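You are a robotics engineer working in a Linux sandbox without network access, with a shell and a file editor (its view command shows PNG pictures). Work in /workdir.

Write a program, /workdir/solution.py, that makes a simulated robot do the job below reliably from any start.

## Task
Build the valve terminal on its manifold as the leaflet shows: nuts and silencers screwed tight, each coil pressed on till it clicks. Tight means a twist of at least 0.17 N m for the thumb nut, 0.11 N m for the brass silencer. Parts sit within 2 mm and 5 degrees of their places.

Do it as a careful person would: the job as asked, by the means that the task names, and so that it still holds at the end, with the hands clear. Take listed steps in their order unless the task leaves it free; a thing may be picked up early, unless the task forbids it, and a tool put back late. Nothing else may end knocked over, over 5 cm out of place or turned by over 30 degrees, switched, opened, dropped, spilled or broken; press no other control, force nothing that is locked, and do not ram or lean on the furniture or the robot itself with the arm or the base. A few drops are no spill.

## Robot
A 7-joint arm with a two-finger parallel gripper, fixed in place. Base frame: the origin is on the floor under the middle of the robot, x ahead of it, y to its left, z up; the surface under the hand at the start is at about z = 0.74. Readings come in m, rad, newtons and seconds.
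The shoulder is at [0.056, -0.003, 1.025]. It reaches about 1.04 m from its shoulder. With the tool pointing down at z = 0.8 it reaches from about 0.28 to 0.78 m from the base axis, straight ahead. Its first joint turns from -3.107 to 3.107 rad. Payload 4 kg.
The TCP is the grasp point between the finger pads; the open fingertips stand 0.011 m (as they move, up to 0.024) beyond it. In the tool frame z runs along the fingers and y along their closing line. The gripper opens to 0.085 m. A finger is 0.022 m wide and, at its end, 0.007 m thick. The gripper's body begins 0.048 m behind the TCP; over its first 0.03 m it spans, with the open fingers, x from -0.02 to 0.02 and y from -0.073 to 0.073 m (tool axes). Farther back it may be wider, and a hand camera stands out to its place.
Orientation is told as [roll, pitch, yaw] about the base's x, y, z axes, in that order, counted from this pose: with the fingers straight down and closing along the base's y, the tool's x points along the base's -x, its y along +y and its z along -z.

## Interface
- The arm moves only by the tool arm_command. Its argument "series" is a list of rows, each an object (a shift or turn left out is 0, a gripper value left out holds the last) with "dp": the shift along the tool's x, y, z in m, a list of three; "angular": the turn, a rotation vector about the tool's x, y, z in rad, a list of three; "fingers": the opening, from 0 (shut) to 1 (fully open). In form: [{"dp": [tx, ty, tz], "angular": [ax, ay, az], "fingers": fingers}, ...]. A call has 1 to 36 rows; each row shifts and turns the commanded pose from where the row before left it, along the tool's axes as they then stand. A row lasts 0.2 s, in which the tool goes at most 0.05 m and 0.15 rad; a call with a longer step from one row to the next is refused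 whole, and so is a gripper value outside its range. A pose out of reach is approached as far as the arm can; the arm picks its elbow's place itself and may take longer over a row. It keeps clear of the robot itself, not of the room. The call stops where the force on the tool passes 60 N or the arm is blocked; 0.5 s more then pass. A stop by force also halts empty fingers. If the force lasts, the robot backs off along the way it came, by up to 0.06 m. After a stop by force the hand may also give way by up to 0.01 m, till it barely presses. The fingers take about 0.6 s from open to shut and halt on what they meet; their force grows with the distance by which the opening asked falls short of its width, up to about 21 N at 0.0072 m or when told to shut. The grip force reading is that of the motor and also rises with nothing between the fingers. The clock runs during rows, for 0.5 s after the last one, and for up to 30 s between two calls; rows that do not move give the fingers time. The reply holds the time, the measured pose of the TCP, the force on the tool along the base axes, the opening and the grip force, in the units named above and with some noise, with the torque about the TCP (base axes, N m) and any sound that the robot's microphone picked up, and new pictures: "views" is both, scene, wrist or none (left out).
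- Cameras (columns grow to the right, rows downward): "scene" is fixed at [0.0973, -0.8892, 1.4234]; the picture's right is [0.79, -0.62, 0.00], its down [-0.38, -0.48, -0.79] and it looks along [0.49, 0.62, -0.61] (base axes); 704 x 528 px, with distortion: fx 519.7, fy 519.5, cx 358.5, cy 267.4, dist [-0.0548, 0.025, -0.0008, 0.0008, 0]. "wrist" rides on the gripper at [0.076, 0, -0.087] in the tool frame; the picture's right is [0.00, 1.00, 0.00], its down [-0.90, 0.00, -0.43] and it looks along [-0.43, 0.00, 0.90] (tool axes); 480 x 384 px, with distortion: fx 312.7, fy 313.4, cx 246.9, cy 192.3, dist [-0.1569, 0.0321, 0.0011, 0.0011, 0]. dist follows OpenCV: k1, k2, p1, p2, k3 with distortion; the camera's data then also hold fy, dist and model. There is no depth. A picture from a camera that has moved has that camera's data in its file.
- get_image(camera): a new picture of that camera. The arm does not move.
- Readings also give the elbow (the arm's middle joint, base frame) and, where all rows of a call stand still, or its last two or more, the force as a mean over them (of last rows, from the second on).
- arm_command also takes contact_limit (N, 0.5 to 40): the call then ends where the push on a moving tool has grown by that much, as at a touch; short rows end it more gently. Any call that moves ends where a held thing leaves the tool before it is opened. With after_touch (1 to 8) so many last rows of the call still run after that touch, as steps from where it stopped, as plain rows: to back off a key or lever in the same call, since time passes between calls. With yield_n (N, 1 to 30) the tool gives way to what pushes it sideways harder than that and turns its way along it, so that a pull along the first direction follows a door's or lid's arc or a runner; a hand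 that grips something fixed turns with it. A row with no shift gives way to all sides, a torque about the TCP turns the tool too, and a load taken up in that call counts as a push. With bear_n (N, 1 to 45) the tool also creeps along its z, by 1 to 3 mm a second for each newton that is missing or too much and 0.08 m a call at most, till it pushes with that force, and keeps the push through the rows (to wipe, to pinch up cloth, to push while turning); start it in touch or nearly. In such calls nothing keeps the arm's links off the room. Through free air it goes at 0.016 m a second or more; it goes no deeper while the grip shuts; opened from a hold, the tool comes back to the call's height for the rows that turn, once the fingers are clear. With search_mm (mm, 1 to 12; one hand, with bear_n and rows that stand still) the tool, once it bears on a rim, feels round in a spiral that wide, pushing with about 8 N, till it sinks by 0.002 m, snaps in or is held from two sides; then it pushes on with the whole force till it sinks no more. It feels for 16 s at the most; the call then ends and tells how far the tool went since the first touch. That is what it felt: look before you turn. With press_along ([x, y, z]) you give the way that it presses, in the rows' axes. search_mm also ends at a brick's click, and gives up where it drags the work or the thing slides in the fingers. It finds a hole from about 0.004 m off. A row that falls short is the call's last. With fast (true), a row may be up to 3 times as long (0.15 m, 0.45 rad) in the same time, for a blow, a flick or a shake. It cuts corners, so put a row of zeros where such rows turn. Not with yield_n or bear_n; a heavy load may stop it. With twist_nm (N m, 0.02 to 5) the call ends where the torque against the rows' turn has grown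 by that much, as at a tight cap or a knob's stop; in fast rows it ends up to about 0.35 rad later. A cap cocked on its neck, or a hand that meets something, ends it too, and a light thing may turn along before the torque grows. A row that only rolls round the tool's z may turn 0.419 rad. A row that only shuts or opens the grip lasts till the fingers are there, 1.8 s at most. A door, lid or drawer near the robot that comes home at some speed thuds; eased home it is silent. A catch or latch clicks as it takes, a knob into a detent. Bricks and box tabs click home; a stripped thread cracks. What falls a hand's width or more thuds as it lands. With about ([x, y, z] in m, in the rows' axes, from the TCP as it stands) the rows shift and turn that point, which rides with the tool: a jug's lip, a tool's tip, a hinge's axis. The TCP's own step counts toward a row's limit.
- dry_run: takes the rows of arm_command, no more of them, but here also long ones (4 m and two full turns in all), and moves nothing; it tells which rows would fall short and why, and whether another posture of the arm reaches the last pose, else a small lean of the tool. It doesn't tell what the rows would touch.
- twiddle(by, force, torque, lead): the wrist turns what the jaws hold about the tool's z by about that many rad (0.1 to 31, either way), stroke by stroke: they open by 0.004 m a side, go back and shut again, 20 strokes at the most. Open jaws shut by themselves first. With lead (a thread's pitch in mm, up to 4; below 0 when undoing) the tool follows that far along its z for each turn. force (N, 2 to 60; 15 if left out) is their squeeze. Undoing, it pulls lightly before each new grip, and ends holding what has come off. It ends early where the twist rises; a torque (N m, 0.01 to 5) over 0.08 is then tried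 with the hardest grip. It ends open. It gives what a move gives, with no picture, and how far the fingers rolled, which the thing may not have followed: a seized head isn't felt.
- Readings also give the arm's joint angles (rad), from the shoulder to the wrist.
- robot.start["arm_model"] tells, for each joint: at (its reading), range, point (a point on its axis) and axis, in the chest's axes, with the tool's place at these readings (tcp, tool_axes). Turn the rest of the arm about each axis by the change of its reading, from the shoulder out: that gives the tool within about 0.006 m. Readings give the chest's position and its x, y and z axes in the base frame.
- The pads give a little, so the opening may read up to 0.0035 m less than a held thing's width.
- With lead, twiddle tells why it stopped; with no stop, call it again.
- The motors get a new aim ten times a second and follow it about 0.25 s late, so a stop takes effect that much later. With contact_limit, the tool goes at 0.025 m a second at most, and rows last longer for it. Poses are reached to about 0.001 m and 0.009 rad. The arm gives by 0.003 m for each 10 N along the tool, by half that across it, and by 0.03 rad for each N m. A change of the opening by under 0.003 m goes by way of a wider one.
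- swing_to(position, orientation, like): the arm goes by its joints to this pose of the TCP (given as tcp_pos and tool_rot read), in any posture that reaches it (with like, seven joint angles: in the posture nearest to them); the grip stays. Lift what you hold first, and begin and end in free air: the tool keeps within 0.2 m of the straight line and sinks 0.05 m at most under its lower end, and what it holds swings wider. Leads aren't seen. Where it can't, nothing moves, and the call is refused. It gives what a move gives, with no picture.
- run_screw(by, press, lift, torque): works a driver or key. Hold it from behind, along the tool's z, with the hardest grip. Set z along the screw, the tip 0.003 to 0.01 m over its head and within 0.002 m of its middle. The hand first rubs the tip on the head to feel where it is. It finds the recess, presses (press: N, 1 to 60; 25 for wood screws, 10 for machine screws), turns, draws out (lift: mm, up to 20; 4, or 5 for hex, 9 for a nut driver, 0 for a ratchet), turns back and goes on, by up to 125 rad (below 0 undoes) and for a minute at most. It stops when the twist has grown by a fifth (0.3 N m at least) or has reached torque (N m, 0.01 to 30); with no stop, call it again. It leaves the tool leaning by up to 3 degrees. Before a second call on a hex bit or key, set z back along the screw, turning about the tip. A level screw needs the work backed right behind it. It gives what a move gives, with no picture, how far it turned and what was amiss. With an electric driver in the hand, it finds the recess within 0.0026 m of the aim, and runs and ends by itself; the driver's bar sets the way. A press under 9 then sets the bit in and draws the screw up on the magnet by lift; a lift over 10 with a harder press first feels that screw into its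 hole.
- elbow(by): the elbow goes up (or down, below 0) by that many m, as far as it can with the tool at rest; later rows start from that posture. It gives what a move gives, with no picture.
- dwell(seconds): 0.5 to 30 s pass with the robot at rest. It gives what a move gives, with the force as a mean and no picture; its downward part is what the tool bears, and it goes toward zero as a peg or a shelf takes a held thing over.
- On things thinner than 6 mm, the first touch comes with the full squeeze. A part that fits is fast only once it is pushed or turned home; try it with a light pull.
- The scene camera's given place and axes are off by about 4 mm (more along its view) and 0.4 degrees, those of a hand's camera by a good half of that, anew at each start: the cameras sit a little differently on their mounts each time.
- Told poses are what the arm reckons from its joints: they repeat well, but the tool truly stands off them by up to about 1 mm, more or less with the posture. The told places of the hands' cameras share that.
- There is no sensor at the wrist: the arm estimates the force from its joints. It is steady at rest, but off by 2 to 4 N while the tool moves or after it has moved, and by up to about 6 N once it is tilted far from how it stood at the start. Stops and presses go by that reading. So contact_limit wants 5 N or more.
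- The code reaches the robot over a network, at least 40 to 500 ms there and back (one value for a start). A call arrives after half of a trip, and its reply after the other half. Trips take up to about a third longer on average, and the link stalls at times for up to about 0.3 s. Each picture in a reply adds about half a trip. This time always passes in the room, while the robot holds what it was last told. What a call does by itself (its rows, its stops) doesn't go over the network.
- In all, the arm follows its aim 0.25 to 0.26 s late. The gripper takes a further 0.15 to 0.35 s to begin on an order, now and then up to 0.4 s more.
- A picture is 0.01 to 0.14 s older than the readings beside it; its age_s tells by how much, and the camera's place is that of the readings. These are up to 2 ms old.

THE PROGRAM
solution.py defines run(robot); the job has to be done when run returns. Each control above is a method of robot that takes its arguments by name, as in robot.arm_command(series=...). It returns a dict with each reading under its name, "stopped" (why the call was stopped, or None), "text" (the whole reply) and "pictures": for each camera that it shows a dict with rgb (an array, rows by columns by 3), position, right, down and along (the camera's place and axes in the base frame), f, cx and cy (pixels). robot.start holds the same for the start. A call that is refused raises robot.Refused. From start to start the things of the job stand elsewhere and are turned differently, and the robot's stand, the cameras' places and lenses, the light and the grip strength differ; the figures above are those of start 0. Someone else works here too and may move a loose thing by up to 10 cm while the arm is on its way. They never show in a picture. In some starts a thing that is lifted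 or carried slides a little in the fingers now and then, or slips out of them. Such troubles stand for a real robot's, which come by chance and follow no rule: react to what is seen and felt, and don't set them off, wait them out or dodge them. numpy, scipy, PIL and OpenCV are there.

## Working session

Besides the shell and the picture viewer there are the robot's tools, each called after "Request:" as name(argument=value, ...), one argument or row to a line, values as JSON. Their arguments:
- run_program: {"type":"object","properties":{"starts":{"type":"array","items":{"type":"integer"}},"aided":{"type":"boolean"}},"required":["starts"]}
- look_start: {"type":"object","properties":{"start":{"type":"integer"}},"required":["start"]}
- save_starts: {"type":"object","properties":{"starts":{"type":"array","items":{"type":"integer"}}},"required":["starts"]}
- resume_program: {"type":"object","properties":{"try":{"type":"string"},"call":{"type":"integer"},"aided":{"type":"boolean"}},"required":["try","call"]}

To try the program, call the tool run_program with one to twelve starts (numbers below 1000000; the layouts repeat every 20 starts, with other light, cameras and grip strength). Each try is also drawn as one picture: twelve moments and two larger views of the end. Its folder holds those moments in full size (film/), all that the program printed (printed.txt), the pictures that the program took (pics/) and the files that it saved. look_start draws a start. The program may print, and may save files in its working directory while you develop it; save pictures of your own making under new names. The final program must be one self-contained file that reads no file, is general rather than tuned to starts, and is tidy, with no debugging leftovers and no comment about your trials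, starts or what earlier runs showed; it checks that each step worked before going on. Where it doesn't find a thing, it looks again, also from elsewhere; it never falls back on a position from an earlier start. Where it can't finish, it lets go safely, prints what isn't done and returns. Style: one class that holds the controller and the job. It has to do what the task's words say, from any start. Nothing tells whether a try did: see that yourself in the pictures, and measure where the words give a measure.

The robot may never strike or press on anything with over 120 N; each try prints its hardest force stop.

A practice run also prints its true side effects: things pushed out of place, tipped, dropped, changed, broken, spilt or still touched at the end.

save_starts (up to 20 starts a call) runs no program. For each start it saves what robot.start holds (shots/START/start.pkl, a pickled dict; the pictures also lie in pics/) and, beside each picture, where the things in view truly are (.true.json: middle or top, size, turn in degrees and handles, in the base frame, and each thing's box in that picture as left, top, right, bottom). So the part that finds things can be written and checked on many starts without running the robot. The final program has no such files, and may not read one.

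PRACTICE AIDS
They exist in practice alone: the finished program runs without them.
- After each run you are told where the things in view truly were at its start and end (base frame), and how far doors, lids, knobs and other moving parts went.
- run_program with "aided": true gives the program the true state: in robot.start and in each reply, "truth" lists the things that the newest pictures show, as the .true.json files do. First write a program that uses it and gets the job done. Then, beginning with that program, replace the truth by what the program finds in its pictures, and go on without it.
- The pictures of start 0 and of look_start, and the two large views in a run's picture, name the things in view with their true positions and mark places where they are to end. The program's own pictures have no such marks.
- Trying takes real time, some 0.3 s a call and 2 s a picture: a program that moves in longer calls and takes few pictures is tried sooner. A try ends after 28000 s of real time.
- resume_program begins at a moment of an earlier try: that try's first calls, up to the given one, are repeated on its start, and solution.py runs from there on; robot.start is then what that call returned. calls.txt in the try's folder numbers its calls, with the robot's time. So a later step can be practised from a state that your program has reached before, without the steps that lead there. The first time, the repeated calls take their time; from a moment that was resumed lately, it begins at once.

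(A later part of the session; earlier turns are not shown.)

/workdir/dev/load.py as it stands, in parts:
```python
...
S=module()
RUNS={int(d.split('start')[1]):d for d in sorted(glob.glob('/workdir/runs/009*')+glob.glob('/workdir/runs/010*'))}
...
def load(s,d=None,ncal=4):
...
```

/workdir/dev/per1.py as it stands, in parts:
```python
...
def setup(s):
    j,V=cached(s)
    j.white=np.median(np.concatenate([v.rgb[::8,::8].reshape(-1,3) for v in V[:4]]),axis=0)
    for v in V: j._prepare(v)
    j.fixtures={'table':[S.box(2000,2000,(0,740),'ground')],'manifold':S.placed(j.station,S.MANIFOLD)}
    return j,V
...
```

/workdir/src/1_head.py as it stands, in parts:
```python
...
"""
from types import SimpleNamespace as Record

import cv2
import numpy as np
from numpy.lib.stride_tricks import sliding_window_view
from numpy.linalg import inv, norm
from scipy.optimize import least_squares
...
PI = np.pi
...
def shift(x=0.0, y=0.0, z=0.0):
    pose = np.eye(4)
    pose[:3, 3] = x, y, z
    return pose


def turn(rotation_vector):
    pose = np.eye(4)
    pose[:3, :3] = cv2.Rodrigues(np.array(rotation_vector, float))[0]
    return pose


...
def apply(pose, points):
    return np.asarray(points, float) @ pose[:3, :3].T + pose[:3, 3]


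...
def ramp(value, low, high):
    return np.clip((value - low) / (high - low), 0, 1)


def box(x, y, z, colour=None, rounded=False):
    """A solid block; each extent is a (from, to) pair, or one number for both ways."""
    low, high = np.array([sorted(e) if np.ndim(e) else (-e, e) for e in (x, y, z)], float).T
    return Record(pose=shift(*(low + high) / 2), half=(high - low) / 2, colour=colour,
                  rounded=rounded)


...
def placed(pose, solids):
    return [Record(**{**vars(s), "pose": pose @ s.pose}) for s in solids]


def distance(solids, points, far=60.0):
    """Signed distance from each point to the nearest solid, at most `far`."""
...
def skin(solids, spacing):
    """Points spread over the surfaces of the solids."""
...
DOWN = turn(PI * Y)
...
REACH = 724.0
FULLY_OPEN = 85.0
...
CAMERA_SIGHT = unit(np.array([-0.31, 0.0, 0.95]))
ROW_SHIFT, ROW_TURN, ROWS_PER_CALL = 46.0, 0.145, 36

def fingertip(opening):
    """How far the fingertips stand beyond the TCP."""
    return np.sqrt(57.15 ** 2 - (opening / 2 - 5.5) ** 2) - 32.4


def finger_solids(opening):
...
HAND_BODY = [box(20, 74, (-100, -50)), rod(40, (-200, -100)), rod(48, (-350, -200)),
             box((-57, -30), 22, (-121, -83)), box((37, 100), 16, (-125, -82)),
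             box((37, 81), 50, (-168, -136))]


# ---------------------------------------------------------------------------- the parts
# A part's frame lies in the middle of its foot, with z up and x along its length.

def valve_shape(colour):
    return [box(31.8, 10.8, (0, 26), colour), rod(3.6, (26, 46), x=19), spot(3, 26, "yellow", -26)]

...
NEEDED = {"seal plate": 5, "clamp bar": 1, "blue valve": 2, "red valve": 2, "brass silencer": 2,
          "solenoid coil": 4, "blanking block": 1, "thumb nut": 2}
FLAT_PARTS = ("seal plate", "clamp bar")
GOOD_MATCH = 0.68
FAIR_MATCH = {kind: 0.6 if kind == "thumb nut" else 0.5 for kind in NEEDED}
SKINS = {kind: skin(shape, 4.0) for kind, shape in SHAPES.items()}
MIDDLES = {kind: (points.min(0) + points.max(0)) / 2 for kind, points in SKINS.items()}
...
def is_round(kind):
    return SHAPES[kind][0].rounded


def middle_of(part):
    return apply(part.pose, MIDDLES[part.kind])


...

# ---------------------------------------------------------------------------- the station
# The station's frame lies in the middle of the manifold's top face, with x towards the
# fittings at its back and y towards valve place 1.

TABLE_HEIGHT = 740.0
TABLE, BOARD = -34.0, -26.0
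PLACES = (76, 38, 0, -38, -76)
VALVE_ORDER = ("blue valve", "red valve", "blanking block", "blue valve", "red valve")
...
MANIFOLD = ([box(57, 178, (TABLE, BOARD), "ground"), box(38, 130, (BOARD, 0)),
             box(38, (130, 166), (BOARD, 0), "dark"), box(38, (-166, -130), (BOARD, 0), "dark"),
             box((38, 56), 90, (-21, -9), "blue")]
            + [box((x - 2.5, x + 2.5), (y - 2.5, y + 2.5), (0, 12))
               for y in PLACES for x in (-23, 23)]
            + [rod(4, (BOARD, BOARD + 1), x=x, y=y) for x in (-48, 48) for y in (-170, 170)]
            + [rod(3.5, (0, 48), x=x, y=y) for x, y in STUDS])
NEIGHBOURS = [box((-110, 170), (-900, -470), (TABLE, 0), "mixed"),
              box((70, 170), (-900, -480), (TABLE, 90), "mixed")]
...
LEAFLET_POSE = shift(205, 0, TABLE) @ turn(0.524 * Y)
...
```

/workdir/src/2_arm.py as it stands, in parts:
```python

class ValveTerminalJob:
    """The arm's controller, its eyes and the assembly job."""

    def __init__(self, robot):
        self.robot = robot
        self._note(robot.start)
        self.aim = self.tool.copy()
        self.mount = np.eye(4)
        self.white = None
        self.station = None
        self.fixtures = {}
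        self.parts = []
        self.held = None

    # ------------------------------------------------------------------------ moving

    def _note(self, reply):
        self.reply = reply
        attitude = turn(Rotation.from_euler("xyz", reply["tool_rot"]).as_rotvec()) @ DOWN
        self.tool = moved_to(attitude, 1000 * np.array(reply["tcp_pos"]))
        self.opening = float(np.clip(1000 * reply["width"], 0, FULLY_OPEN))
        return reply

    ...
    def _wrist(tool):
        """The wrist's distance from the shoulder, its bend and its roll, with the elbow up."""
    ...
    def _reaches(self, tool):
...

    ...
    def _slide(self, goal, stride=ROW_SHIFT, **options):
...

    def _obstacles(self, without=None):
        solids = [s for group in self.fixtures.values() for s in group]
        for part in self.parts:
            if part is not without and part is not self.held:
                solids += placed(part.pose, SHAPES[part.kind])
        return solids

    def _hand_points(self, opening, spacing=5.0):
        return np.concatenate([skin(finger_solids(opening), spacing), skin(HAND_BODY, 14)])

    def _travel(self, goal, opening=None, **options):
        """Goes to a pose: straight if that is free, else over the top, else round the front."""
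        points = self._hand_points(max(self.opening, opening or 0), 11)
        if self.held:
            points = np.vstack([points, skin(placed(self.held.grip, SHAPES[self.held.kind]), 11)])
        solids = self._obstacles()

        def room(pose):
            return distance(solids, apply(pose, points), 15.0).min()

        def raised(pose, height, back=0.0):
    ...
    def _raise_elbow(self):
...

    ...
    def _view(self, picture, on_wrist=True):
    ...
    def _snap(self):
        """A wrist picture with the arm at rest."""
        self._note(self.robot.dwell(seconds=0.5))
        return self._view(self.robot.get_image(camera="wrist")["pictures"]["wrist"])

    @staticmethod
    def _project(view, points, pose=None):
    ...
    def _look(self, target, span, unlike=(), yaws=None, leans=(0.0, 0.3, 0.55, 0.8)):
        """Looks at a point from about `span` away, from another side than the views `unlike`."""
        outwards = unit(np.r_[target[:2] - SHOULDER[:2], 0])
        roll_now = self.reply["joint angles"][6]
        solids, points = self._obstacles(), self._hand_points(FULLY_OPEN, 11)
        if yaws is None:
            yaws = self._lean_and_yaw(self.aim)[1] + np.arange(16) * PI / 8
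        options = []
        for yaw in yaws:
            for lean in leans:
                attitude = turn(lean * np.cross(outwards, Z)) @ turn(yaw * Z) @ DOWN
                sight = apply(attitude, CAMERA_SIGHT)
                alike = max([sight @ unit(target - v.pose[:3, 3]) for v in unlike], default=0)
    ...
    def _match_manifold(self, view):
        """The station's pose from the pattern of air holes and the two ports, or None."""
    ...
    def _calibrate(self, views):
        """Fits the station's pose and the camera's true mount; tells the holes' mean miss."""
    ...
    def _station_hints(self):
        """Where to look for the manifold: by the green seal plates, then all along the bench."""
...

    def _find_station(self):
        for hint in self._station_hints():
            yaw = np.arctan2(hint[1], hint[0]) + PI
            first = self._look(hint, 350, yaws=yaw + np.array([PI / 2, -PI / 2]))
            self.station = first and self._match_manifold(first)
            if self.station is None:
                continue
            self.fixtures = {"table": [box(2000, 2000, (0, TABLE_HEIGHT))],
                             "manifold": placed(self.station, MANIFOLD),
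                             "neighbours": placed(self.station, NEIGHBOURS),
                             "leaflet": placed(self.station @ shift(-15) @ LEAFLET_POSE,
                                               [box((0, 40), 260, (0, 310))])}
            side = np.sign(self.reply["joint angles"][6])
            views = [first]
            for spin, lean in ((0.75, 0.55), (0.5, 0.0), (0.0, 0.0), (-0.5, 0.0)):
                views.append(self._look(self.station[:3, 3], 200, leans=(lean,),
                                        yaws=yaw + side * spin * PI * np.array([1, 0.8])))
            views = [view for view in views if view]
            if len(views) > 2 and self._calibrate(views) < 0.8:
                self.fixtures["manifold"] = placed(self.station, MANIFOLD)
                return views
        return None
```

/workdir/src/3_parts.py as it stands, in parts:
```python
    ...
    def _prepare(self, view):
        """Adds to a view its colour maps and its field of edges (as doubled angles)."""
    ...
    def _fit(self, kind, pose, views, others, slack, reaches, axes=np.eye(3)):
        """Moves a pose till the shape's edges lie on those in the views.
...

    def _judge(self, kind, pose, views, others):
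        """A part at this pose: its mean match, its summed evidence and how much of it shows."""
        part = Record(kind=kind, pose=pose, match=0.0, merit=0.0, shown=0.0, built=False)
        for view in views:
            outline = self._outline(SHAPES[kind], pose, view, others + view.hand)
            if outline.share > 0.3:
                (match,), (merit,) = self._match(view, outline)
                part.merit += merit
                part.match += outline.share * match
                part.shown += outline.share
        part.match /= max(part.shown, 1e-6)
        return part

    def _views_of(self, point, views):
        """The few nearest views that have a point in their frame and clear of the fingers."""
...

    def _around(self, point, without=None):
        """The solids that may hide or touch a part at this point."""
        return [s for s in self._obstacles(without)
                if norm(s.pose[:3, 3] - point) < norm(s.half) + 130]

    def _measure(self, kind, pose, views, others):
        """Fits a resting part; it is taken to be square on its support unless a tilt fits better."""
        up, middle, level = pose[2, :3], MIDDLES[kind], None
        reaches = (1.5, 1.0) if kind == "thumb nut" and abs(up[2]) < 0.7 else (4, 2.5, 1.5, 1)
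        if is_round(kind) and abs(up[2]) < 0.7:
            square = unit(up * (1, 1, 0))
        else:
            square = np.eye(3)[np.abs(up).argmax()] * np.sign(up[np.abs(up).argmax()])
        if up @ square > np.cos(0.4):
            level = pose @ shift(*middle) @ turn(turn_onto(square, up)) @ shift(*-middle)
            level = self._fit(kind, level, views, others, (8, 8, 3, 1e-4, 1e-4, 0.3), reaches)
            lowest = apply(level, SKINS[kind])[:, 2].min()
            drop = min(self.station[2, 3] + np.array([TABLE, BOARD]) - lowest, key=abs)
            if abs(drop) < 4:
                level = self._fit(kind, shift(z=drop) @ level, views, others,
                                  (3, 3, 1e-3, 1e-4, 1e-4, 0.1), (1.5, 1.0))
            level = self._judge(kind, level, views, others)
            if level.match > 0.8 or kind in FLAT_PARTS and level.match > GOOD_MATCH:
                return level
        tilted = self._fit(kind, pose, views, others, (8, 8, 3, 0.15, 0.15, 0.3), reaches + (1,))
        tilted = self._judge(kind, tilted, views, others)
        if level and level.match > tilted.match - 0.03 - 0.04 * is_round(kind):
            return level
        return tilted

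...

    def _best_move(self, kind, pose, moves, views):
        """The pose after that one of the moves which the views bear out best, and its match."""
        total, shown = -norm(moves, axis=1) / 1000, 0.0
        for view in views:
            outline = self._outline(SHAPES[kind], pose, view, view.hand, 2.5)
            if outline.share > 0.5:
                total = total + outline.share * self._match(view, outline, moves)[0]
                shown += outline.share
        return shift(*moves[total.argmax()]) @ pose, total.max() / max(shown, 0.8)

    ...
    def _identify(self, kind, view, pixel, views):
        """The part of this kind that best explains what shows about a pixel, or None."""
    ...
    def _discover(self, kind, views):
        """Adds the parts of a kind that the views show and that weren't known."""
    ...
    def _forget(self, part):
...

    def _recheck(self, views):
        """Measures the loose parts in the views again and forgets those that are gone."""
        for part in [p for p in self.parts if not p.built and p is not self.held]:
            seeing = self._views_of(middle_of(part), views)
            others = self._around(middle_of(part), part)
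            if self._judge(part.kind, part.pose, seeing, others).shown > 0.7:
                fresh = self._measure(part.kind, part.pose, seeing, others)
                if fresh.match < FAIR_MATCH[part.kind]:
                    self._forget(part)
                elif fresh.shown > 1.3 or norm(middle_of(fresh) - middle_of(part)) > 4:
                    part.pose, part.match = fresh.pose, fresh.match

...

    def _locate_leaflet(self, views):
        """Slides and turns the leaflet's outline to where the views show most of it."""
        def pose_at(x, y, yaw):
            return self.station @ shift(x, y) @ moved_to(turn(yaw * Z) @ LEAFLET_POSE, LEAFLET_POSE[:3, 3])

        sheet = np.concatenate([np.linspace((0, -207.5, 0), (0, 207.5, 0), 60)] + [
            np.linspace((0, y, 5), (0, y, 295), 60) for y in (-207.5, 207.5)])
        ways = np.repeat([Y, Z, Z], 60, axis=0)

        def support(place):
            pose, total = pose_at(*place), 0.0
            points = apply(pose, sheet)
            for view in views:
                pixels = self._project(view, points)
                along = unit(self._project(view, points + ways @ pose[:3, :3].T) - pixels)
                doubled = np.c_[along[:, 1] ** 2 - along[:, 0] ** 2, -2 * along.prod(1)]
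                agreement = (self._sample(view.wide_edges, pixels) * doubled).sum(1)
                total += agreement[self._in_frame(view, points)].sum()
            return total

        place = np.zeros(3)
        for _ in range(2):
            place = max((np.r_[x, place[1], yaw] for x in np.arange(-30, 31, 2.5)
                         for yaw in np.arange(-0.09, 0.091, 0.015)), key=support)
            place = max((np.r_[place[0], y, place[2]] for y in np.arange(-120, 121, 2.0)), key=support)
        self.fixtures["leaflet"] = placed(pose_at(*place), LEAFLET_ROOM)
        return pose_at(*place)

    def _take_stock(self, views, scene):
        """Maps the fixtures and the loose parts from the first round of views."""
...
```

```bash
cd /workdir
python - <<'EOF'
p='src/1_head.py'; s=open(p).read()
s=s.replace('''from types import SimpleNamespace as Record
''','''from functools import lru_cache
from itertools import product
from types import SimpleNamespace as Record
''').replace("from numpy.lib.stride_tricks import sliding_window_view\n","")
s=s.replace('''             box((37, 81), 50, (-168, -136))]
''','''             box((37, 81), 50, (-168, -136))]
BODY_POINTS = skin(HAND_BODY, 14)


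@lru_cache(maxsize=None)
def finger_points(opening, spacing):
    return skin(finger_solids(min(opening, FULLY_OPEN)), spacing)
''')
s=s.replace('''

# ---------------------------------------------------------------------------- the station
''','''

def twins(kind, pose):
    """The poses that can't be told from this one."""
    if "valve" in kind:
        return [pose]
    if not is_round(kind):
        return [pose, pose @ turn(PI * Z)]
    first = np.arctan2(pose[2, 1], pose[2, 0])
    return [pose @ turn((first + k * PI / 12) * Z) for k in range(24)]


def list_grips(width, spins, anchors, depths, steepest, cost=0.0, flat=False):
    """Tool poses in a part's frame, with the fingertips a depth past an anchor (x, z).

    Anchors and depths stand in the order of preference.
    """
    grips = []
    pitches = np.arange(-steepest, steepest + 1) * PI / 12
    for spin, (i, (x, z)), (k, depth), pitch in product(
            spins, enumerate(anchors), enumerate(depths), pitches):
        reach = depth - flat * 11 * abs(np.tan(pitch)) - fingertip(width)
        pose = shift(x, 0, z) @ turn(spin * PI * Z) @ DOWN @ turn(pitch * Y) @ shift(z=reach)
        grips.append(Record(pose=pose, width=width, pitch=abs(pitch), anchor=np.array([x, 0, z]),
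                            cost=cost + 0.4 * (i + k) + (2 + 4 * flat) * abs(pitch)))
    return grips


def block_grips(ways_round):
    return (list_grips(64, (0.5, -0.5)[:ways_round], [(0, 13)], (2, -2, -6), 9)
            + list_grips(22, (0, 1)[:ways_round], [(0, 13), (-15, 13), (15, 13)], (2, -3, -6), 4, 0.6))


GRIPS = {
    "seal plate": list_grips(22, [0], [(0, 4), (-14, 4), (14, 4)], [3.6], 3, flat=True)
    + list_grips(64, [0.5], [(0, 4)], [3.6], 3, 1.5, flat=True),
    "clamp bar": list_grips(18, [0], [(x, 8) for x in (-22, 0, -42, 22, 42)], [7.5], 2, flat=True),
    "blue valve": block_grips(2), "red valve": block_grips(2), "blanking block": block_grips(1),
    "thumb nut": list_grips(24, [0], [(0, 12)], (4.5, 2.5, 0.5), 9),
    "solenoid coil": list_grips(22, [0], [(0, 14), (0, 19)], (1, 4, -2), 9),
    "brass silencer": list_grips(20, [0], [(0, 27), (0, 33)], (2, -1), 9),
}


# ---------------------------------------------------------------------------- the station
''')
s=s.replace('''NEIGHBOURS = [''','''SURVEY = ((-170, 0), (-170, 190), (-170, 380), (20, 400), (200, 350), (60, 210), (60, -200),
          (210, -330), (20, -380), (-170, -380), (-170, -190))

# How high over its seat a part meets what guides it, and how high it rests once it is guided.
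LEAD_IN = {"seal plate": (12, 0), "blue valve": (8, 0), "red valve": (8, 0),
           "blanking block": (8, 0), "clamp bar": (18, 0), "thumb nut": (9.5, 5.6),
           "solenoid coil": (20, 1.5), "brass silencer": (8, 3.5)}
NEIGHBOURS = [''')
open(p,'w').write(s)

p='src/2_arm.py'; s=open(p).read()
s=s.replace('''    def _hand_points(self, opening, spacing=5.0):
        return np.concatenate([skin(finger_solids(opening), spacing), skin(HAND_BODY, 14)])

''','')
s=s.replace("points = self._hand_points(max(self.opening, opening or 0), 11)","points = np.vstack([finger_points(round(max(self.opening, opening or 0)), 11), BODY_POINTS])")
s=s.replace("solids, points = self._obstacles(), self._hand_points(FULLY_OPEN, 11)","solids, points = self._obstacles(), np.vstack([finger_points(FULLY_OPEN, 11), BODY_POINTS])")
s=s.replace('''    def _obstacles(self''','''    def _settle(self, goal):
        """Goes slowly to a pose nearby, and corrects what the arm falls short by."""
        self._slide(goal, 5.0)
        for _ in range(2):
            if norm(self.tool[:2, 3] - goal[:2, 3]) > 0.35:
                self._slide(goal)

    def _grip(self, opening):
        self._note(self.robot.arm_command(series=[{"fingers": min(opening / FULLY_OPEN, 1.0)}]))

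    def _obstacles(self''')
s=s.replace('''        return self._view(self.robot.get_image(camera="wrist")["pictures"]["wrist"])
''','''        view = self._view(self.robot.get_image(camera="wrist")["pictures"]["wrist"])
        if self.white is not None:
            self._prepare(view)
        return view
''')
a=s.index("    def _find_station")
s=s[:a]+'''    def _find_station(self):
        """Finds the manifold and calibrates the camera on it; gives the views that this took."""
        for hint in self._station_hints():
            yaw = np.arctan2(hint[1], hint[0]) + PI
            first = self._look(hint, 350, yaws=yaw + np.array([PI / 2, -PI / 2]))
            self.station = first and self._match_manifold(first)
            if self.station is None:
                continue
            self.fixtures = {"table": [box(2000, 2000, (0, TABLE_HEIGHT), "ground")],
                             "manifold": placed(self.station, MANIFOLD),
                             "neighbours": placed(self.station, NEIGHBOURS),
                             "leaflet": placed(self.station @ shift(-15) @ LEAFLET_POSE,
                                               [box((0, 90), 310, (0, 310))])}
            side = np.sign(self.reply["joint angles"][6])
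            views = [first] + [self._look(self.station[:3, 3], 200, leans=(0.0, 0.2),
                                          yaws=yaw + side * spin * PI * np.array([1, 0.8]))
                               for spin in (0.5, 0.0, -0.5)]
            views = [view for view in views if view]
            if len(views) > 2 and self._calibrate(views) < 0.8:
                self.fixtures["manifold"] = placed(self.station, MANIFOLD)
                self.fixtures["table"] = [box(2000, 2000, (0, self.station[2, 3] + TABLE), "ground")]
                self.white = np.median([view.rgb[::8, ::8] for view in views], axis=(0, 1, 2))
                for view in views:
                    self._prepare(view)
                return views
            self.mount = np.eye(4)
        raise Unfinished("the manifold wasn't found")
'''
s=s.replace('''

class ValveTerminalJob:''','''

class Unfinished(Exception):
    """The job can't go on."""


class ValveTerminalJob:''')
open(p,'w').write(s)

p='src/3_parts.py'; s=open(p).read()
s=s.replace('''    def _around(self, point, without=None):''','''    def _around(self, point, without=None, within=130):''').replace("< norm(s.half) + 130]","< norm(s.half) + within]")
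s=s.replace('''            drop = min(self.station[2, 3] + np.array([TABLE, BOARD]) - lowest, key=abs)
''','''            supports = self.station[2, 3] + np.array([TABLE, BOARD, RESTS.get(kind, BOARD)])
            drop = min(supports - lowest, key=abs)
''')
s=s.replace("shown=0.0, built=False)","shown=0.0, built=False,\n                      tries=0)")
a=s.index("    def _recheck"); b=s.index("    def _locate_leaflet")
s=s[:a]+'''    def _loose(self, kind=None):
        return [part for part in self.parts
                if not part.built and part is not self.held and kind in (None, part.kind)]

    def _recheck(self, part, views):
        """Measures a loose part again if the views show it, and forgets it if it is gone."""
        middle = middle_of(part)
        views, others = self._views_of(middle, views), self._around(middle, part)
        if self._judge(part.kind, part.pose, views, others).shown < 0.7:
            return
        fresh = self._measure(part.kind, part.pose, views, others)
        if fresh.match < GOOD_MATCH or fresh.pose[2, 2] < 0.9:
            known = self.parts
            self._forget(part)
            other = self._identify(part.kind, views[0], self._project(views[0], middle), views)
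            self.parts = known
            if other and other.merit > fresh.merit + 5:
                fresh = other
        if fresh.match < FAIR_MATCH[part.kind] - 0.05:
            self._forget(part)
        elif fresh.shown > 1.3 or fresh.pose[2, 2] > 0.9999 or norm(middle_of(fresh) - middle) > 4:
            part.pose, part.match = fresh.pose, fresh.match

    def _observe(self, views, about=None):
        """Brings the map of loose parts up to date, everywhere in the views or about a point."""
        for part in self._loose():
            if about is None or norm(middle_of(part) - about) < 90:
                self._recheck(part, views)
        for kind, count in NEEDED.items():
            if sum(part.kind == kind for part in self.parts) < count:
                self._discover(kind, views)

'''+s[b:]
open(p,'w').write(s)
p='src/1_head.py'; s=open(p).read()
s=s.replace("PLACES = (76,",'RESTS = {"seal plate": -18.0, "clamp bar": -16.0}\nPLACES = (76,')
open(p,'w').write(s)
EOF
cat > src/4_hand.py <<'EOF'

    # ------------------------------------------------------------------------ handling parts

    def _crowding(self, tool, width, opening, solids):
        """The cost of having the hand at a pose: the less room the more, endless without any."""
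        if tool[2, 2] > -0.35 or not (self._reaches(tool) and self._reaches(tool @ shift(z=-HOVER))):
            return np.inf
        body = distance(solids, apply(tool, BODY_POINTS), 30.0).min()
        if body < 7:
            return np.inf
        shut = distance(solids, apply(tool, finger_points(width, 4)), 10.0).min()
        wide = finger_points(opening, 4) - np.array([0, 9, 28])[:, None, None] * Z
        gaps = distance(solids, apply(tool, wide), 10.0).min(1)
        if min(shut, gaps[0]) < -0.3 or gaps[1:].min() < 0.8:
            return np.inf
        span, _, roll = self._wrist(tool)
        return (ramp(body, 30, 7) + (ramp(gaps, 8, 0) ** 2) @ (1.0, 1.5, 1.0) + ramp(shut, 3, 0)
                + ramp(span, 690, REACH) + 0.08 * abs(roll) + ramp(abs(roll), 2.4, 2.85))

    def _plan(self, part, goals, steepest=PI):
        """The cheapest grip with which a part can be taken and set at one of the goals, or None."""
        here = self._around(middle_of(part), part, 260)
        there = self._around(goals[0][:3, 3], part, 260)
        best = None
        for grip in sorted(GRIPS[part.kind], key=lambda grip: grip.cost):
            if best and grip.cost >= best.cost:
                break
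            if grip.pitch > steepest:
                continue
            arrivals = [self._crowding(goal @ grip.pose, grip.width, grip.width + RELEASE, there)
                        for goal in goals]
            for margin, narrow in ((18, 0.0), (12, 0.3), (7, 0.9)):
                cost = grip.cost + min(arrivals) + narrow
                if cost >= (best.cost if best else np.inf):
                    break
                for twin in twins(part.kind, part.pose):
                    tool, opening = twin @ grip.pose, grip.width + margin
                    total = cost + self._crowding(tool, grip.width, opening, here) + sum(
                        2 * ramp(norm(tool[:3] - failed[:3] * 1.0, axis=0) @ (20, 20, 20, 1), 30, 0)
                        for failed in part.failed)
                    if total < (best.cost if best else np.inf):
                        best = Record(cost=total, grip=grip, twin=inv(part.pose) @ twin,
                                      opening=opening, goal=goals[int(np.argmin(arrivals))])
        return best

    def _study(self, part):
        """Looks closely at a loose part, from two sides unless it plainly stands upright."""
        middle, views = middle_of(part), []
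        for _ in range(2):
            view = self._look(middle, 280 if part.kind == "clamp bar" else 205, unlike=views)
            views += [view] if view else []
            if views and part.pose[2, 2] > 0.9999 and self._stays(part, views):
                break
        self._observe(views, middle)
        return views

    def _stays(self, part, views):
        """Whether the views show a part well and where it is thought to be."""
        middle = middle_of(part)
        fresh = self._measure(part.kind, part.pose, views, self._around(middle, part))
        return (fresh.shown > 0.5 and fresh.match > max(0.8 * part.match - 0.05, 0.45)
                and norm(middle_of(fresh) - middle) < 3.5)

    def _pick(self, part, plan, views):
        """Grips and lifts a part as planned; False if it has moved or isn't in the fingers."""
        def target():
            return part.pose @ plan.twin @ plan.grip.pose

        self._travel(target() @ shift(z=-HOVER), plan.opening)
        self._raise_elbow()
        view = self._snap()
        if not self._stays(part, [view]):
            part.failed.append(target())
            self._observe([view], middle_of(part))
            return False
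        part.pose = self._measure(part.kind, part.pose, views + [view],
                                  self._around(middle_of(part), part)).pose
        tool = target()
        self._slide(tool @ shift(z=-HOVER + 5))
        self._slide(tool, 4.0, contact_limit=8)
        offset = (inv(tool) @ self.tool)[:3, 3]
        if offset[2] > (-1.5 if part.kind in FLAT_PARTS else -3.0):
            self._grip(0)
            if -4.5 < self.opening - plan.grip.width < 2.5:
                offset = (inv(tool) @ self.tool)[:3, 3]
                self.held, part.width, part.anchor = part, self.opening, plan.grip.anchor
                part.grip = shift(-offset[0], 0, -offset[2]) @ inv(plan.grip.pose)
                self._slide(shift(z=28) @ self.aim, 8.0)
                return self._still_held()
            self._grip(plan.opening)
        part.failed.append(tool)
        self._slide(self.aim @ shift(z=-HOVER), 15.0)
        return False

    def _still_held(self):
        """Whether the part is in the fingers; one that fell is looked for below."""
        part = self.held
        if self.reply["stopped"]:
            self._note(self.robot.dwell(seconds=1.0))
        if abs(self.opening - part.width) < 4:
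            return True
        self.held = None
        self._forget(part)
        self.last_seen = np.r_[self.tool[:2, 3], TABLE_HEIGHT + 15]
        self._slide(shift(z=20) @ self.aim)
        return False

    def _measure_in_hand(self):
        """Finds how the held part sits in the fingers now."""
        part, view = self.held, self._snap()
        axes, expected = self.tool[:3, :3], self.tool @ part.grip
        anchor = apply(expected, part.anchor)
        ticks = np.arange(-9.0, 9.1, 1.0)
        moves = np.array([(x, 0, z) for x in ticks for z in ticks]) @ axes.T
        trials = [self._best_move(part.kind, shift(*anchor) @ turn(pitch * axes[:, 1])
                                  @ shift(*-anchor) @ expected, moves, [view], 0.2)
                  for pitch in (0, -0.08, 0.08, -0.17, 0.17, -0.3, 0.3)]
        found = []
        for pose in (expected, max(trials, key=lambda trial: trial[1])[0]):
            pose = self._fit(part.kind, pose, [view], [], (1.5, 0.1, 0.3, 1e-3, 0.01, 3e-3),
                             (2.0, 1.5, 1.0, 1.0), axes)
            found.append(self._judge(part.kind, pose, [view], [], 0.1))
        best = found[1] if found[1].match > found[0].match + 0.05 else found[0]
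        if best.match > 0.4:
            part.grip = inv(self.tool) @ best.pose
        return view, found

    def _carry(self, goal):
        """Brings the held part to a pose, and measures it there; False if it is lost."""
        for _ in range(2):
            arrived = self._travel(goal @ inv(self.held.grip))
            if not self._still_held():
                return False
            if arrived:
                break
        self._raise_elbow()
        self._measure_in_hand()
        return self._still_held()

    def _height_over(self, goal):
        return apply(self.tool @ self.held.grip, self.held.anchor)[2] - apply(goal, self.held.anchor)[2]

    def _lower(self, goal, clear, limit=8):
        """Lowers the held part from `clear` above a pose till it touches; tells the height left."""
        tool = goal @ inv(self.held.grip)
        self._settle(shift(z=clear) @ tool)
        self._slide(shift(z=-3) @ tool, 2.5, contact_limit=limit)
        return self._height_over(goal)

    def _let_go(self, pose=None):
        """Opens the fingers a little and draws them off the held part."""
        part, self.held = self.held, None
        part.pose = self.tool @ part.grip if pose is None else pose
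        self._grip(part.width + RELEASE)
        self._slide(self.aim @ shift(z=-HOVER), 12.0)
        return part

    def _stands(self, part):
        """Poses on a free spot before the manifold: upright ones, then lying ones."""
        solids = [s for s in self._obstacles(part) if s is not self.fixtures["table"][0]]
        spots = apply(self.station, [(x, y, TABLE) for x in range(-230, -120, 20)
                                     for y in range(-260, 261, 20)])
        spot = spots[(distance(solids, spots + 6 * Z, 120.0)
                      - np.abs(norm(spots[:, :2], axis=1) - 480) / 4).argmax()]
        inwards = np.arctan2(-spot[1], -spot[0])
        upright = [turn((inwards + k * PI / 6) * Z) for k in range(12)]
        lying = [turn((inwards + yaw) * Z) @ turn(PI / 2 * Y) @ turn(spin * Z)
                 for yaw in (0, -0.5, 0.5, -1, 1) for spin in (0, PI)]
        for attitudes in [upright, lying] if is_round(part.kind) else [upright]:
            centred = [attitude @ shift(*-MIDDLES[part.kind]) for attitude in attitudes]
            poses = [shift(*spot - apply(p, SKINS[part.kind])[:, 2].min() * Z) @ p for p in centred]
            poses = [p for p in poses if distance(solids, apply(p, SKINS[part.kind])).min() > 8]
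            if poses:
                yield poses

    def _put_down(self, goal):
        if self._carry(shift(z=25) @ goal):
            self._lower(goal, 10, 6)
            if self._still_held():
                self._let_go().failed.clear()

    def _restand(self, part, views):
        """Moves a part to a free spot, upright or nearer to it; False if it can't be gripped."""
        for goals in self._stands(part):
            plan = self._plan(part, goals)
            if plan:
                if self._pick(part, plan, views):
                    self._put_down(plan.goal)
                return True
        return False

    def _make_room(self, part):
        """Moves away the nearest loose part that can be moved."""
        middle = middle_of(part)
        for other in sorted(self._loose(), key=lambda other: norm(middle_of(other) - middle)):
            if other is not part and norm(middle_of(other) - middle) < 110:
                views = self._study(other)
                if any(p is other for p in self.parts) and self._restand(other, views):
                    return

    def _survey(self, dx=0.0, dy=0.0, span=310):
        views = [self._look(apply(self.station, (x + dx, y + dy, TABLE)), span) for x, y in SURVEY]
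        return [view for view in views if view]

    def _search(self, kind):
        """Looks for a part: where one was last seen, then over the whole bench from new places."""
        views = []
        for span in (300, 300, 230) if self.last_seen is not None else ():
            view = self._look(self.last_seen, span, unlike=views)
            views += [view] if view else []
            self._observe(views)
            if self._loose(kind):
                return
        for dx, dy, span in ((0, 0, 310), (70, 90, 280), (-60, -80, 280), (110, -60, 250)):
            self._observe(self._survey(dx, dy, span))
            if self._loose(kind):
                return
        raise Unfinished(f"no {kind} was found")

    def _fetch(self, kind, seat):
        """Takes a part of this kind in a grip fit for the seat; gives the pose that it goes to."""
        for _ in range(12):
            if not self._loose(kind):
                self._search(kind)
            part = min(self._loose(kind), key=lambda p: (
                p.tries + 3 * ramp(p.match, GOOD_MATCH, 0.5) - p.pose[2, 2]
                + norm(middle_of(p) - seat[:3, 3]) / 1000))
            part.tries += 0.4
            self.last_seen = middle_of(part)
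            views = self._study(part)
            if not any(p is part for p in self.parts):
                continue
            plan = self._plan(part, twins(kind, seat), 0.0 if is_round(kind) else 0.55)
            if plan:
                if self._pick(part, plan, views):
                    return plan.goal
            elif not self._restand(part, views):
                part.tries += 1
                self._make_room(part)
        raise Unfinished(f"no {kind} could be picked up")
EOF
cat > src/5_job.py <<'EOF'

    # ------------------------------------------------------------------------ the job

    def _feed(self, seat):
        """Feeds the held part onto its pins, stud or port; False if it doesn't go on."""
        meets, rests = LEAD_IN[self.held.kind]
        for _ in range(3):
            if not self._carry(shift(z=meets + 14) @ seat):
                return False
            height = self._lower(seat @ shift(z=rests), meets - rests + 3)
            if height > 2.2 and self._still_held():
                self._note(self.robot.arm_command(series=[{}] * 3, bear_n=9, search_mm=3,
                                                  press_along=(-self.tool[2, :3]).tolist()))
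                self.aim = self.tool.copy()
                height = self._height_over(seat) - rests
            if not self.held or not self._still_held():
                return False
            if height < 2.2:
                return True
            self._slide(shift(z=meets + 14) @ seat @ inv(self.held.grip), 6.0)
        return False

    def _is_seated(self, part, seat):
        """Whether pictures show a part on its seat."""
        middle, views = apply(seat, MIDDLES[part.kind]), [self._snap()]
        others = self._around(middle, part)
        for attempt in range(2):
            pose = self._fit(part.kind, seat, views, others, (2, 2, 0.3, 0.005, 0.005, 0.05), (2.5, 1.5, 1))
            found = self._judge(part.kind, pose, views, others)
            if found.match > 0.45 and norm(middle_of(found) - middle) < 2.5:
                return True
            if attempt == 0:
                view = self._look(middle, 205, unlike=views)
                views += [view] if view else []
        return False

    def _install(self, kind, seat, finish=None):
        """Puts a part of this kind on a seat, and does with it what `finish` does."""
        for _ in range(6):
            goal = self._fetch(kind, seat)
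            if not self._feed(goal):
                if self.held:
                    self._set_aside()
                continue
            part = self.held
            if finish:
                finish()
            self._let_go(goal)
            if self._is_seated(part, goal):
                part.built = True
                return part
            self._forget(part)
            self.last_seen = seat[:3, 3]
        raise Unfinished(f"a {kind} doesn't go onto its seat")

    def _set_aside(self):
        part = self.held
        for goals in self._stands(part):
            costs = [self._crowding(goal @ inv(part.grip), round(part.width), round(part.width) + RELEASE,
                                    self._obstacles()) for goal in goals]
            if min(costs) < np.inf:
                return self._put_down(goals[int(np.argmin(costs))])

    def _seat(self, x, y, z, yaw=0.0):
        return self.station @ shift(x, y, z) @ turn(yaw * Z)

    def build(self):
        views = self._find_station()
        scene = self._view(self.robot.start["pictures"]["scene"], on_wrist=False)
        self._prepare(scene)
        self._take_stock(views + self._survey(), scene)
        for y in PLACES:
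            self._install("seal plate", self._seat(0, y, 0))
        for y, kind in zip(PLACES, VALVE_ORDER):
            self._install(kind, self._seat(0, y, 4))
        self._install("clamp bar", self._seat(-10, 0, 30, PI / 2))
EOF
python - <<'EOF'
p='/workdir/src/1_head.py'; s=open(p).read()
s=s.replace("ROW_SHIFT, ROW_TURN,","HOVER, RELEASE = 45.0, 8\nROW_SHIFT, ROW_TURN,")
open(p,'w').write(s)
p='/workdir/src/2_arm.py'; s=open(p).read()
s=s.replace("        self.held = None\n","        self.held = None\n        self.last_seen = None\n")
open(p,'w').write(s)
p='/workdir/src/3_parts.py'; s=open(p).read()
s=s.replace("tries=0)","tries=0, failed=[])")
s=s.replace("def _judge(self, kind, pose, views, others):","def _judge(self, kind, pose, views, others, least=0.3):").replace("if outline.share > 0.3:","if outline.share > least:")
s=s.replace("def _best_move(self, kind, pose, moves, views):","def _best_move(self, kind, pose, moves, views, least=0.5):").replace("if outline.share > 0.5:","if outline.share > least:").replace("total.max() / max(shown, 0.8)","total.max() / max(shown, 1.6 * least)")
open(p,'w').write(s)
EOF
cat > dev/plan1.py <<'EOF'
from per1 import *
import sys
from multiprocessing import Pool
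def one(s):
    j,V=setup(s); j.parts,j.fixtures=pickle.load(open(f'/tmp/map{s}.pkl','rb')); out=[f'== {s} {j.station[:3,3].round()}']
    for p in j.parts: p.failed=[]; p.tries=0
    j.parts=[p for p in j.parts if p.match>S.FAIR_MATCH[p.kind]]
    steps=[('seal plate',j._seat(0,y,0)) for y in S.PLACES]+[(k,j._seat(0,y,4)) for y,k in zip(S.PLACES,S.VALVE_ORDER)]+[('clamp bar',j._seat(-10,0,30,np.pi/2))]+[('thumb nut',j._seat(x,y,38)) for x,y in S.STUDS]+[('solenoid coil',j._seat(19,y,30)) for y in S.PLACES if y]+[('brass silencer',j._seat(x,y,-8)) for x,y in S.PORTS]
    def d(pl,p):
        t=p.pose@pl.twin@pl.grip.pose; g=pl.goal@pl.grip.pose
        return f'[c{pl.cost:.1f} w{pl.grip.width}+{pl.opening-pl.grip.width} a{pl.grip.anchor[0]} p{np.degrees(pl.grip.pitch):.0f} lean {np.degrees(np.arccos(-t[2,2])):.0f}>{np.degrees(np.arccos(-g[2,2])):.0f} j7 {j._wrist(t)[2]:.1f}>{j._wrist(g)[2]:.1f}]'
    for k,seat in steps:
        if not j._loose(k): out.append(k+' none'); continue
        p=min(j._loose(k),key=lambda p:-p.pose[2,2]+np.linalg.norm(S.middle_of(p)-seat[:3,3])/1000); t0=time.time()
        line=f'{k[:6]} r{np.linalg.norm(p.pose[:2,3]):.0f} t{np.degrees(np.arccos(np.clip(p.pose[2,2],-1,1))):.0f} '; odd=False
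        for it in range(4):
            pl=j._plan(p,S.twins(k,seat),0 if S.is_round(k) else .55)
            if pl: line+=d(pl,p); odd|=pl.grip.cost>0.01 or pl.cost>5; break
            odd=True
            for goals in j._stands(p):
                pl=j._plan(p,goals)
                if pl: line+=' stage'+d(pl,p); p.pose=pl.goal; break
            else: line+=' STUCK'; break
        p.pose=seat; p.built=True
        if odd or len(sys.argv)==2: out.append(line+f' {time.time()-t0:.1f}s')
    return '\n'.join(out)
if __name__=='__main__':
    with Pool(2) as P:
        for o in P.imap(one,[int(a) for a in sys.argv[1:]] or sorted(RUNS)): print(o)
EOF
export OMP_NUM_THREADS=1 OPENBLAS_NUM_THREADS=1; timeout 500 python dev/plan1.py 0
```

```text
== 0 [ 560. -191.  774.]
seal p r687 t0 [c3.3 w64+18 a0 p0 lean 0>0 j7 -1.4>-1.3] 0.1s
seal p r694 t0 [c3.0 w64+18 a0 p0 lean 0>0 j7 -1.4>-1.3] 0.1s
seal p r704 t0 [c3.0 w22+18 a0 p0 lean 0>0 j7 0.3>0.4] 0.1s
seal p r716 t0 [c3.0 w64+18 a0 p0 lean 0>0 j7 -1.2>-1.1] 0.2s
seal p r731 t0 [c3.3 w64+18 a0 p0 lean 0>0 j7 -1.2>-1.1] 0.2s
blue v r394 t0 [c0.2 w64+18 a0 p0 lean 0>0 j7 -0.3>1.8] 0.0s
red va r507 t0 [c0.2 w64+18 a0 p0 lean 0>0 j7 -1.2>1.9] 0.0s
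blanki r450 t6 [c0.2 w64+18 a0 p0 lean 6>0 j7 -1.4>-1.2] 0.0s
blue v r784 t0 [c0.8 w64+18 a0 p15 lean 15>15 j7 2.2>-0.9] 0.0s
red va r419 t0 [c0.2 w64+18 a0 p0 lean 0>0 j7 -1.2>-1.1] 0.0s
clamp  r724 t0 [c2.2 w18+18 a0 p0 lean 0>0 j7 0.7>-1.2] 0.1s
thumb  r744 t0 [c0.6 w24+18 a0 p0 lean 0>0 j7 -0.1>-0.1] 0.3s
thumb  r947 t0  stage[c4.3 w24+18 a0 p45 lean 45>45 j7 -2.3>-0.0][c0.0 w24+18 a0 p0 lean 0>0 j7 -0.0>0.0] 0.8s
soleno r728 t0 [c0.1 w22+18 a0 p0 lean 0>0 j7 0.1>0.2] 0.2s
soleno r464 t0 [c0.2 w22+18 a0 p0 lean 0>0 j7 0.0>-0.8] 0.1s
soleno r886 t0  stage[c1.7 w22+18 a0 p30 lean 30>30 j7 -2.2>0.0][c0.1 w22+18 a0 p0 lean 0>0 j7 0.1>0.4] 1.6s
soleno r671 t0 [c0.2 w22+18 a0 p0 lean 0>0 j7 0.1>-0.8] 0.1s
brass  r520 t0 [c0.0 w20+18 a0 p0 lean 0>0 j7 0.0>0.3] 0.2s
brass  r864 t0  stage[c1.2 w20+18 a0 p30 lean 30>30 j7 2.4>-0.0][c0.0 w20+18 a0 p0 lean 0>0 j7 0.1>0.1] 1.0s
```

```bash
cd /workdir && export OMP_NUM_THREADS=1 OPENBLAS_NUM_THREADS=1; sed -i 's/\[3.6\], 3, 1.5, flat=True)/[3.6], 3, 3.0, flat=True)/' src/1_head.py; timeout 200 python dev/per4.py 3 2; timeout 500 python dev/plan1.py
```

```text
3 30s | seal  5 0.70/0.00 n5| clamp 1 0.80/0.16 n2| blue  2 0.77/0.00 n2| red v 2 0.81/0.00 n2| brass 2 0.82/0.00 n2| solen 4 0.66/0.20 n19| blank 1 0.72/0.16 n17| thumb 2 0.78/0.57 n23
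2 23s | seal  5 0.66/0.00 n9| clamp 1 0.76/0.00 n1| blue  2 0.71/0.00 n2| red v 2 0.73/0.00 n2| brass 2 0.73/0.00 n2| solen 4 0.73/0.00 n21| blank 1 0.75/0.00 n17| thumb 2 0.75/0.57 n25
== 0 [ 560. -191.  774.]
seal p r687 t0 [c3.5 w22+18 a-14 p0 lean 0>0 j7 0.1>0.2] 0.1s
seal p r731 t0 [c3.7 w22+18 a-14 p0 lean 0>0 j7 0.4>0.5] 0.2s
blue v r784 t0 [c0.8 w64+18 a0 p15 lean 15>15 j7 2.2>-0.9] 0.1s
clamp  r724 t0 [c2.2 w18+18 a0 p0 lean 0>0 j7 0.7>-1.2] 0.1s
thumb  r947 t0  stage[c4.3 w24+18 a0 p45 lean 45>45 j7 -2.3>-0.0][c0.0 w24+18 a0 p0 lean 0>0 j7 -0.0>0.0] 1.2s
soleno r886 t0  stage[c1.7 w22+18 a0 p30 lean 30>30 j7 -2.2>0.0][c0.1 w22+18 a0 p0 lean 0>0 j7 0.1>0.4] 2.3s
brass  r864 t0  stage[c1.2 w20+18 a0 p30 lean 30>30 j7 2.4>-0.0][c0.0 w20+18 a0 p0 lean 0>0 j7 0.1>0.1] 1.3s
== 1 [560. 160. 774.]
seal p r735 t0 [c3.9 w22+18 a-14 p0 lean 0>0 j7 -0.4>-0.4] 0.3s
seal p r691 t0 [c3.5 w22+18 a-14 p0 lean 0>0 j7 -0.1>-0.2] 0.1s
blue v r742 t8 [c0.8 w64+18 a0 p15 lean 13>15 j7 -0.4>-2.3] 0.1s
blue v r818 t0 [c1.5 w64+18 a0 p30 lean 30>30 j7 -1.8>-1.0] 0.3s
red va r781 t15  stage[c1.9 w22+18 a0 p30 lean 25>30 j7 -2.3>-0.0][c0.2 w64+18 a0 p0 lean 0>0 j7 -1.7>1.4] 2.5s
clamp  r599 t0 [c3.2 w18+18 a22 p0 lean 0>0 j7 0.1>1.3] 0.2s
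soleno r522 t67  stage[c2.0 w22+18 a0 p30 lean 37>30 j7 -0.6>2.5][c0.2 w22+18 a0 p0 lean 0>0 j7 -0.1>0.9] 4.6s
== 2 [560. 161. 774.]
seal p r725 t0 [c3.6 w22+18 a-14 p0 lean 0>0 j7 -0.4>-0.4] 0.2s
seal p r688 t0 [c3.5 w22+18 a-14 p0 lean 0>0 j7 -0.1>-0.2] 0.2s
red va r763 t0 [c0.9 w64+18 a0 p15 lean 15>15 j7 0.5>-2.1] 0.1s
thumb  r443 t180  STUCK 3.0s
soleno r617 t0 [c1.5 w22+18 a0 p0 lean 0>0 j7 -0.2>-0.4] 3.3s
soleno r801 t0  stage[c0.7 w22+18 a0 p15 lean 15>15 j7 2.2>-0.1][c0.2 w22+18 a0 p0 lean 0>0 j7 -0.1>0.9] 1.1s
brass  r508 t0 [c0.5 w20+18 a0 p0 lean 0>0 j7 0.5>-0.3] 1.3s
== 3 [560. 210. 774.]
seal p r750 t0 [c4.4 w22+18 a-14 p0 lean 0>0 j7 2.7>-0.5] 0.3s
seal p r767 t0 [c4.6 w22+18 a-14 p0 lean 0>0 j7 2.7>-0.3] 0.2s
blue v r761 t0 [c2.0 w22+18 a0 p15 lean 15>15 j7 -1.9>-0.4] 0.4s
blue v r905 t0  stage[c3.1 w64+18 a0 p45 lean 45>45 j7 1.4>-2.8][c0.2 w64+18 a0 p0 lean 0>0 j7 -1.7>1.2] 4.8s
thumb  r738 t90  stage[c3.7 w24+18 a0 p90 lean 0>0 j7 1.9>-0.1] stage[c5.1 w24+18 a0 p60 lean 30>60 j7 0.0>-2.7][c0.0 w24+18 a0 p0 lean 0>0 j7 -0.1>0.1] 2.4s
soleno r813 t0  stage[c1.5 w22+18 a0 p30 lean 30>30 j7 1.5>2.4][c0.2 w22+18 a0 p0 lean 0>0 j7 -0.1>0.6] 1.5s
soleno r573 t68  stage[c2.5 w22+18 a0 p45 lean 23>45 j7 2.0>-0.1][c0.2 w22+18 a0 p0 lean 0>0 j7 -0.1>0.8] 4.4s
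== 6 [560. 210. 774.]
seal p r745 t0 [c4.1 w22+18 a-14 p0 lean 0>0 j7 2.7>-0.5] 0.1s
seal p r694 t0 [c4.2 w22+18 a-14 p0 lean 0>0 j7 -0.2>-0.3] 0.2s
blue v r517 t12 [c1.2 w64+18 a0 p0 lean 12>0 j7 -0.1>1.1] 0.2s
blanki r894 t8  stage[c2.7 w64+18 a0 p45 lean 43>45 j7 -1.2>-2.6][c0.2 w64+18 a0 p0 lean 0>0 j7 1.5>1.2] 2.4s
red va r794 t9  stage[c2.0 w22+18 a0 p30 lean 22>30 j7 0.2>2.4][c0.2 w64+18 a0 p0 lean 0>0 j7 -0.1>-1.8] 2.6s
soleno r796 t0  stage[c0.6 w22+18 a0 p15 lean 15>15 j7 -0.0>1.2][c0.1 w22+18 a0 p0 lean 0>0 j7 -0.1>-0.3] 1.1s
soleno r738 t90  stage[c3.9 w22+18 a0 p105 lean 15>15 j7 0.1>2.4] stage[c3.7 w22+18 a0 p45 lean 45>45 j7 0.3>-2.6][c0.2 w22+18 a0 p0 lean 0>0 j7 -0.1>0.8] 6.1s
== 9 [ 404. -459.  774.]
seal p r734 t0 [c4.0 w22+18 a-14 p0 lean 0>0 j7 0.0>0.0] 0.1s
seal p r746 t0 [c5.5 w64+18 a0 p0 lean 0>0 j7 -1.3>-1.3] 0.3s
red va r770 t0 [c0.9 w64+18 a0 p15 lean 15>15 j7 0.6>-1.8] 0.1s
blanki r888 t0  stage[c3.0 w22+18 a-15 p30 lean 30>30 j7 2.0>0.0][c0.6 w64+18 a0 p0 lean 0>0 j7 -1.5>-1.4] 2.2s
clamp  r696 t0 [c2.2 w18+18 a0 p0 lean 0>0 j7 0.5>-1.4] 0.2s
thumb  r776 t0  stage[c1.1 w24+18 a0 p15 lean 15>15 j7 0.7>1.5][c0.0 w24+18 a0 p0 lean 0>0 j7 0.0>0.1] 0.9s
soleno r831 t0  stage[c1.2 w22+18 a0 p30 lean 30>30 j7 -2.2>0.0][c0.1 w22+18 a0 p0 lean 0>0 j7 0.0>0.2] 1.2s
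brass  r580 t0 [c0.5 w20+18 a0 p0 lean 0>0 j7 0.5>0.1] 1.0s
== 10 [562. 110. 774.]
seal p r712 t0 [c3.3 w22+18 a-14 p0 lean 0>0 j7 -0.3>-0.3] 0.1s
seal p r686 t0 [c4.0 w22+18 a-14 p0 lean 0>0 j7 -0.0>-0.1] 0.1s
red va r586 t0 [c2.7 w22+18 a0 p0 lean 0>0 j7 -1.3>-0.3] 0.6s
blue v r728 t9 [c0.7 w64+18 a0 p15 lean 13>15 j7 -0.4>1.9] 0.0s
soleno r515 t0 [c1.9 w22+18 a0 p0 lean 0>0 j7 -0.3>-0.3] 5.0s
soleno r812 t0  stage[c0.7 w22+18 a0 p15 lean 15>15 j7 0.6>1.2][c0.2 w22+18 a0 p0 lean 0>0 j7 -0.1>1.0] 1.0s
== 11 [560. 210. 774.]
seal p r734 t0 [c4.1 w22+18 a-14 p0 lean 0>0 j7 -0.3>-0.5] 0.2s
seal p r700 t0 [c4.1 w22+18 a-14 p0 lean 0>0 j7 -0.1>-0.3] 0.2s
blue v r627 t8 [c1.5 w64+18 a0 p0 lean 8>0 j7 0.2>1.0] 0.3s
red va r793 t0 [c0.7 w64+18 a0 p15 lean 15>15 j7 -0.7>1.5] 0.0s
blanki r534 t0 [c1.4 w64+18 a0 p0 lean 0>0 j7 1.3>1.2] 0.4s
blue v r863 t11  stage[c2.8 w22+18 a0 p30 lean 20>30 j7 -0.5>2.4][c0.2 w64+18 a0 p0 lean 0>0 j7 -0.1>-1.9] 4.3s
red va r933 t0  STUCK 4.7s
thumb  r508 t90  stage[c5.0 w24+18 a0 p60 lean 30>60 j7 -0.1>-2.7][c0.0 w24+18 a0 p0 lean 0>0 j7 -0.1>0.1] 1.0s
soleno r540 t90  stage[c3.5 w22+18 a0 p45 lean 45>45 j7 0.1>-2.6][c0.2 w22+18 a0 p0 lean 0>0 j7 -0.1>0.6] 2.5s
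soleno r526 t90  stage[c3.7 w22+18 a0 p60 lean 30>60 j7 0.1>-2.7][c0.1 w22+18 a0 p0 lean 0>0 j7 -0.1>-0.3] 1.9s
soleno r488 t90  stage[c5.1 w22+18 a0 p60 lean 33>60 j7 -0.6>-2.7][c0.2 w22+18 a0 p0 lean 0>0 j7 -0.1>0.8] 2.4s
brass  r781 t0  stage[c0.7 w20+18 a0 p15 lean 15>15 j7 -1.8>-0.1][c0.0 w20+18 a0 p0 lean 0>0 j7 -0.1>-0.4] 0.8s
== 13 [610. 110. 774.]
seal p r759 t0 [c4.9 w22+18 a-14 p0 lean 0>0 j7 -0.3>-0.3] 0.2s
seal p r734 t0 [c3.9 w22+18 a-14 p0 lean 0>0 j7 -0.0>-0.1] 0.1s
blanki r901 t0  stage[c3.4 w22+18 a15 p30 lean 30>30 j7 -0.3>-2.4][c0.1 w64+18 a0 p0 lean 0>0 j7 0.4>1.4] 1.5s
clamp  r655 t0 [c3.2 w18+18 a22 p0 lean 0>0 j7 0.2>1.4] 0.2s
brass  r662 t0 [c0.5 w20+18 a0 p0 lean 0>0 j7 -0.3>-0.2] 1.3s
== 14 [610. 161. 774.]
seal p r772 t0 [c4.7 w22+18 a-14 p15 lean 15>15 j7 2.6>-0.3] 0.2s
seal p r788 t0 [c5.1 w22+18 a-14 p15 lean 15>15 j7 2.6>-0.1] 0.1s
blanki r925 t4  stage[c2.7 w22+18 a-15 p30 lean 31>30 j7 -2.4>0.2][c0.2 w64+18 a0 p0 lean 0>0 j7 1.0>1.3] 2.4s
blue v r812 t0 [c1.3 w64+18 a0 p15 lean 15>15 j7 -0.9>-2.1] 0.2s
clamp  r648 t0 [c2.7 w18+12 a0 p0 lean 0>0 j7 0.1>1.3] 0.1s
thumb  r900 t0  stage[c3.8 w24+18 a0 p45 lean 45>45 j7 1.5>-2.7][c0.0 w24+18 a0 p0 lean 0>0 j7 -0.1>-0.1] 1.1s
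soleno r912 t0  stage[c1.4 w22+18 a0 p30 lean 30>30 j7 0.1>2.5][c0.1 w22+18 a0 p0 lean 0>0 j7 -0.1>-0.2] 1.5s
soleno r551 t90  stage[c4.6 w22+18 a0 p60 lean 30>60 j7 0.1>-2.7][c0.2 w22+18 a0 p0 lean 0>0 j7 -0.1>0.9] 3.5s
== 16 [559. 111. 774.]
seal p r700 t0 [c3.6 w22+18 a-14 p0 lean 0>0 j7 -0.3>-0.4] 0.1s
seal p r679 t0 [c3.4 w22+18 a-14 p0 lean 0>0 j7 -0.0>-0.1] 0.1s
blanki r671 t0 [c1.9 w64+12 a0 p0 lean 0>0 j7 -0.9>1.4] 0.3s
thumb  r787 t0  stage[c0.8 w24+18 a0 p15 lean 15>15 j7 0.4>-1.5][c0.0 w24+18 a0 p0 lean 0>0 j7 -0.1>0.1] 0.4s
soleno r864 t0  stage[c2.1 w22+18 a0 p30 lean 30>30 j7 -2.0>0.0][c0.2 w22+18 a0 p0 lean 0>0 j7 -0.1>1.0] 2.0s
brass  r485 t90  stage[c5.0 w20+18 a0 p60 lean 33>60 j7 -0.7>-2.7][c0.0 w20+18 a0 p0 lean 0>0 j7 -0.1>-0.2] 1.9s
```

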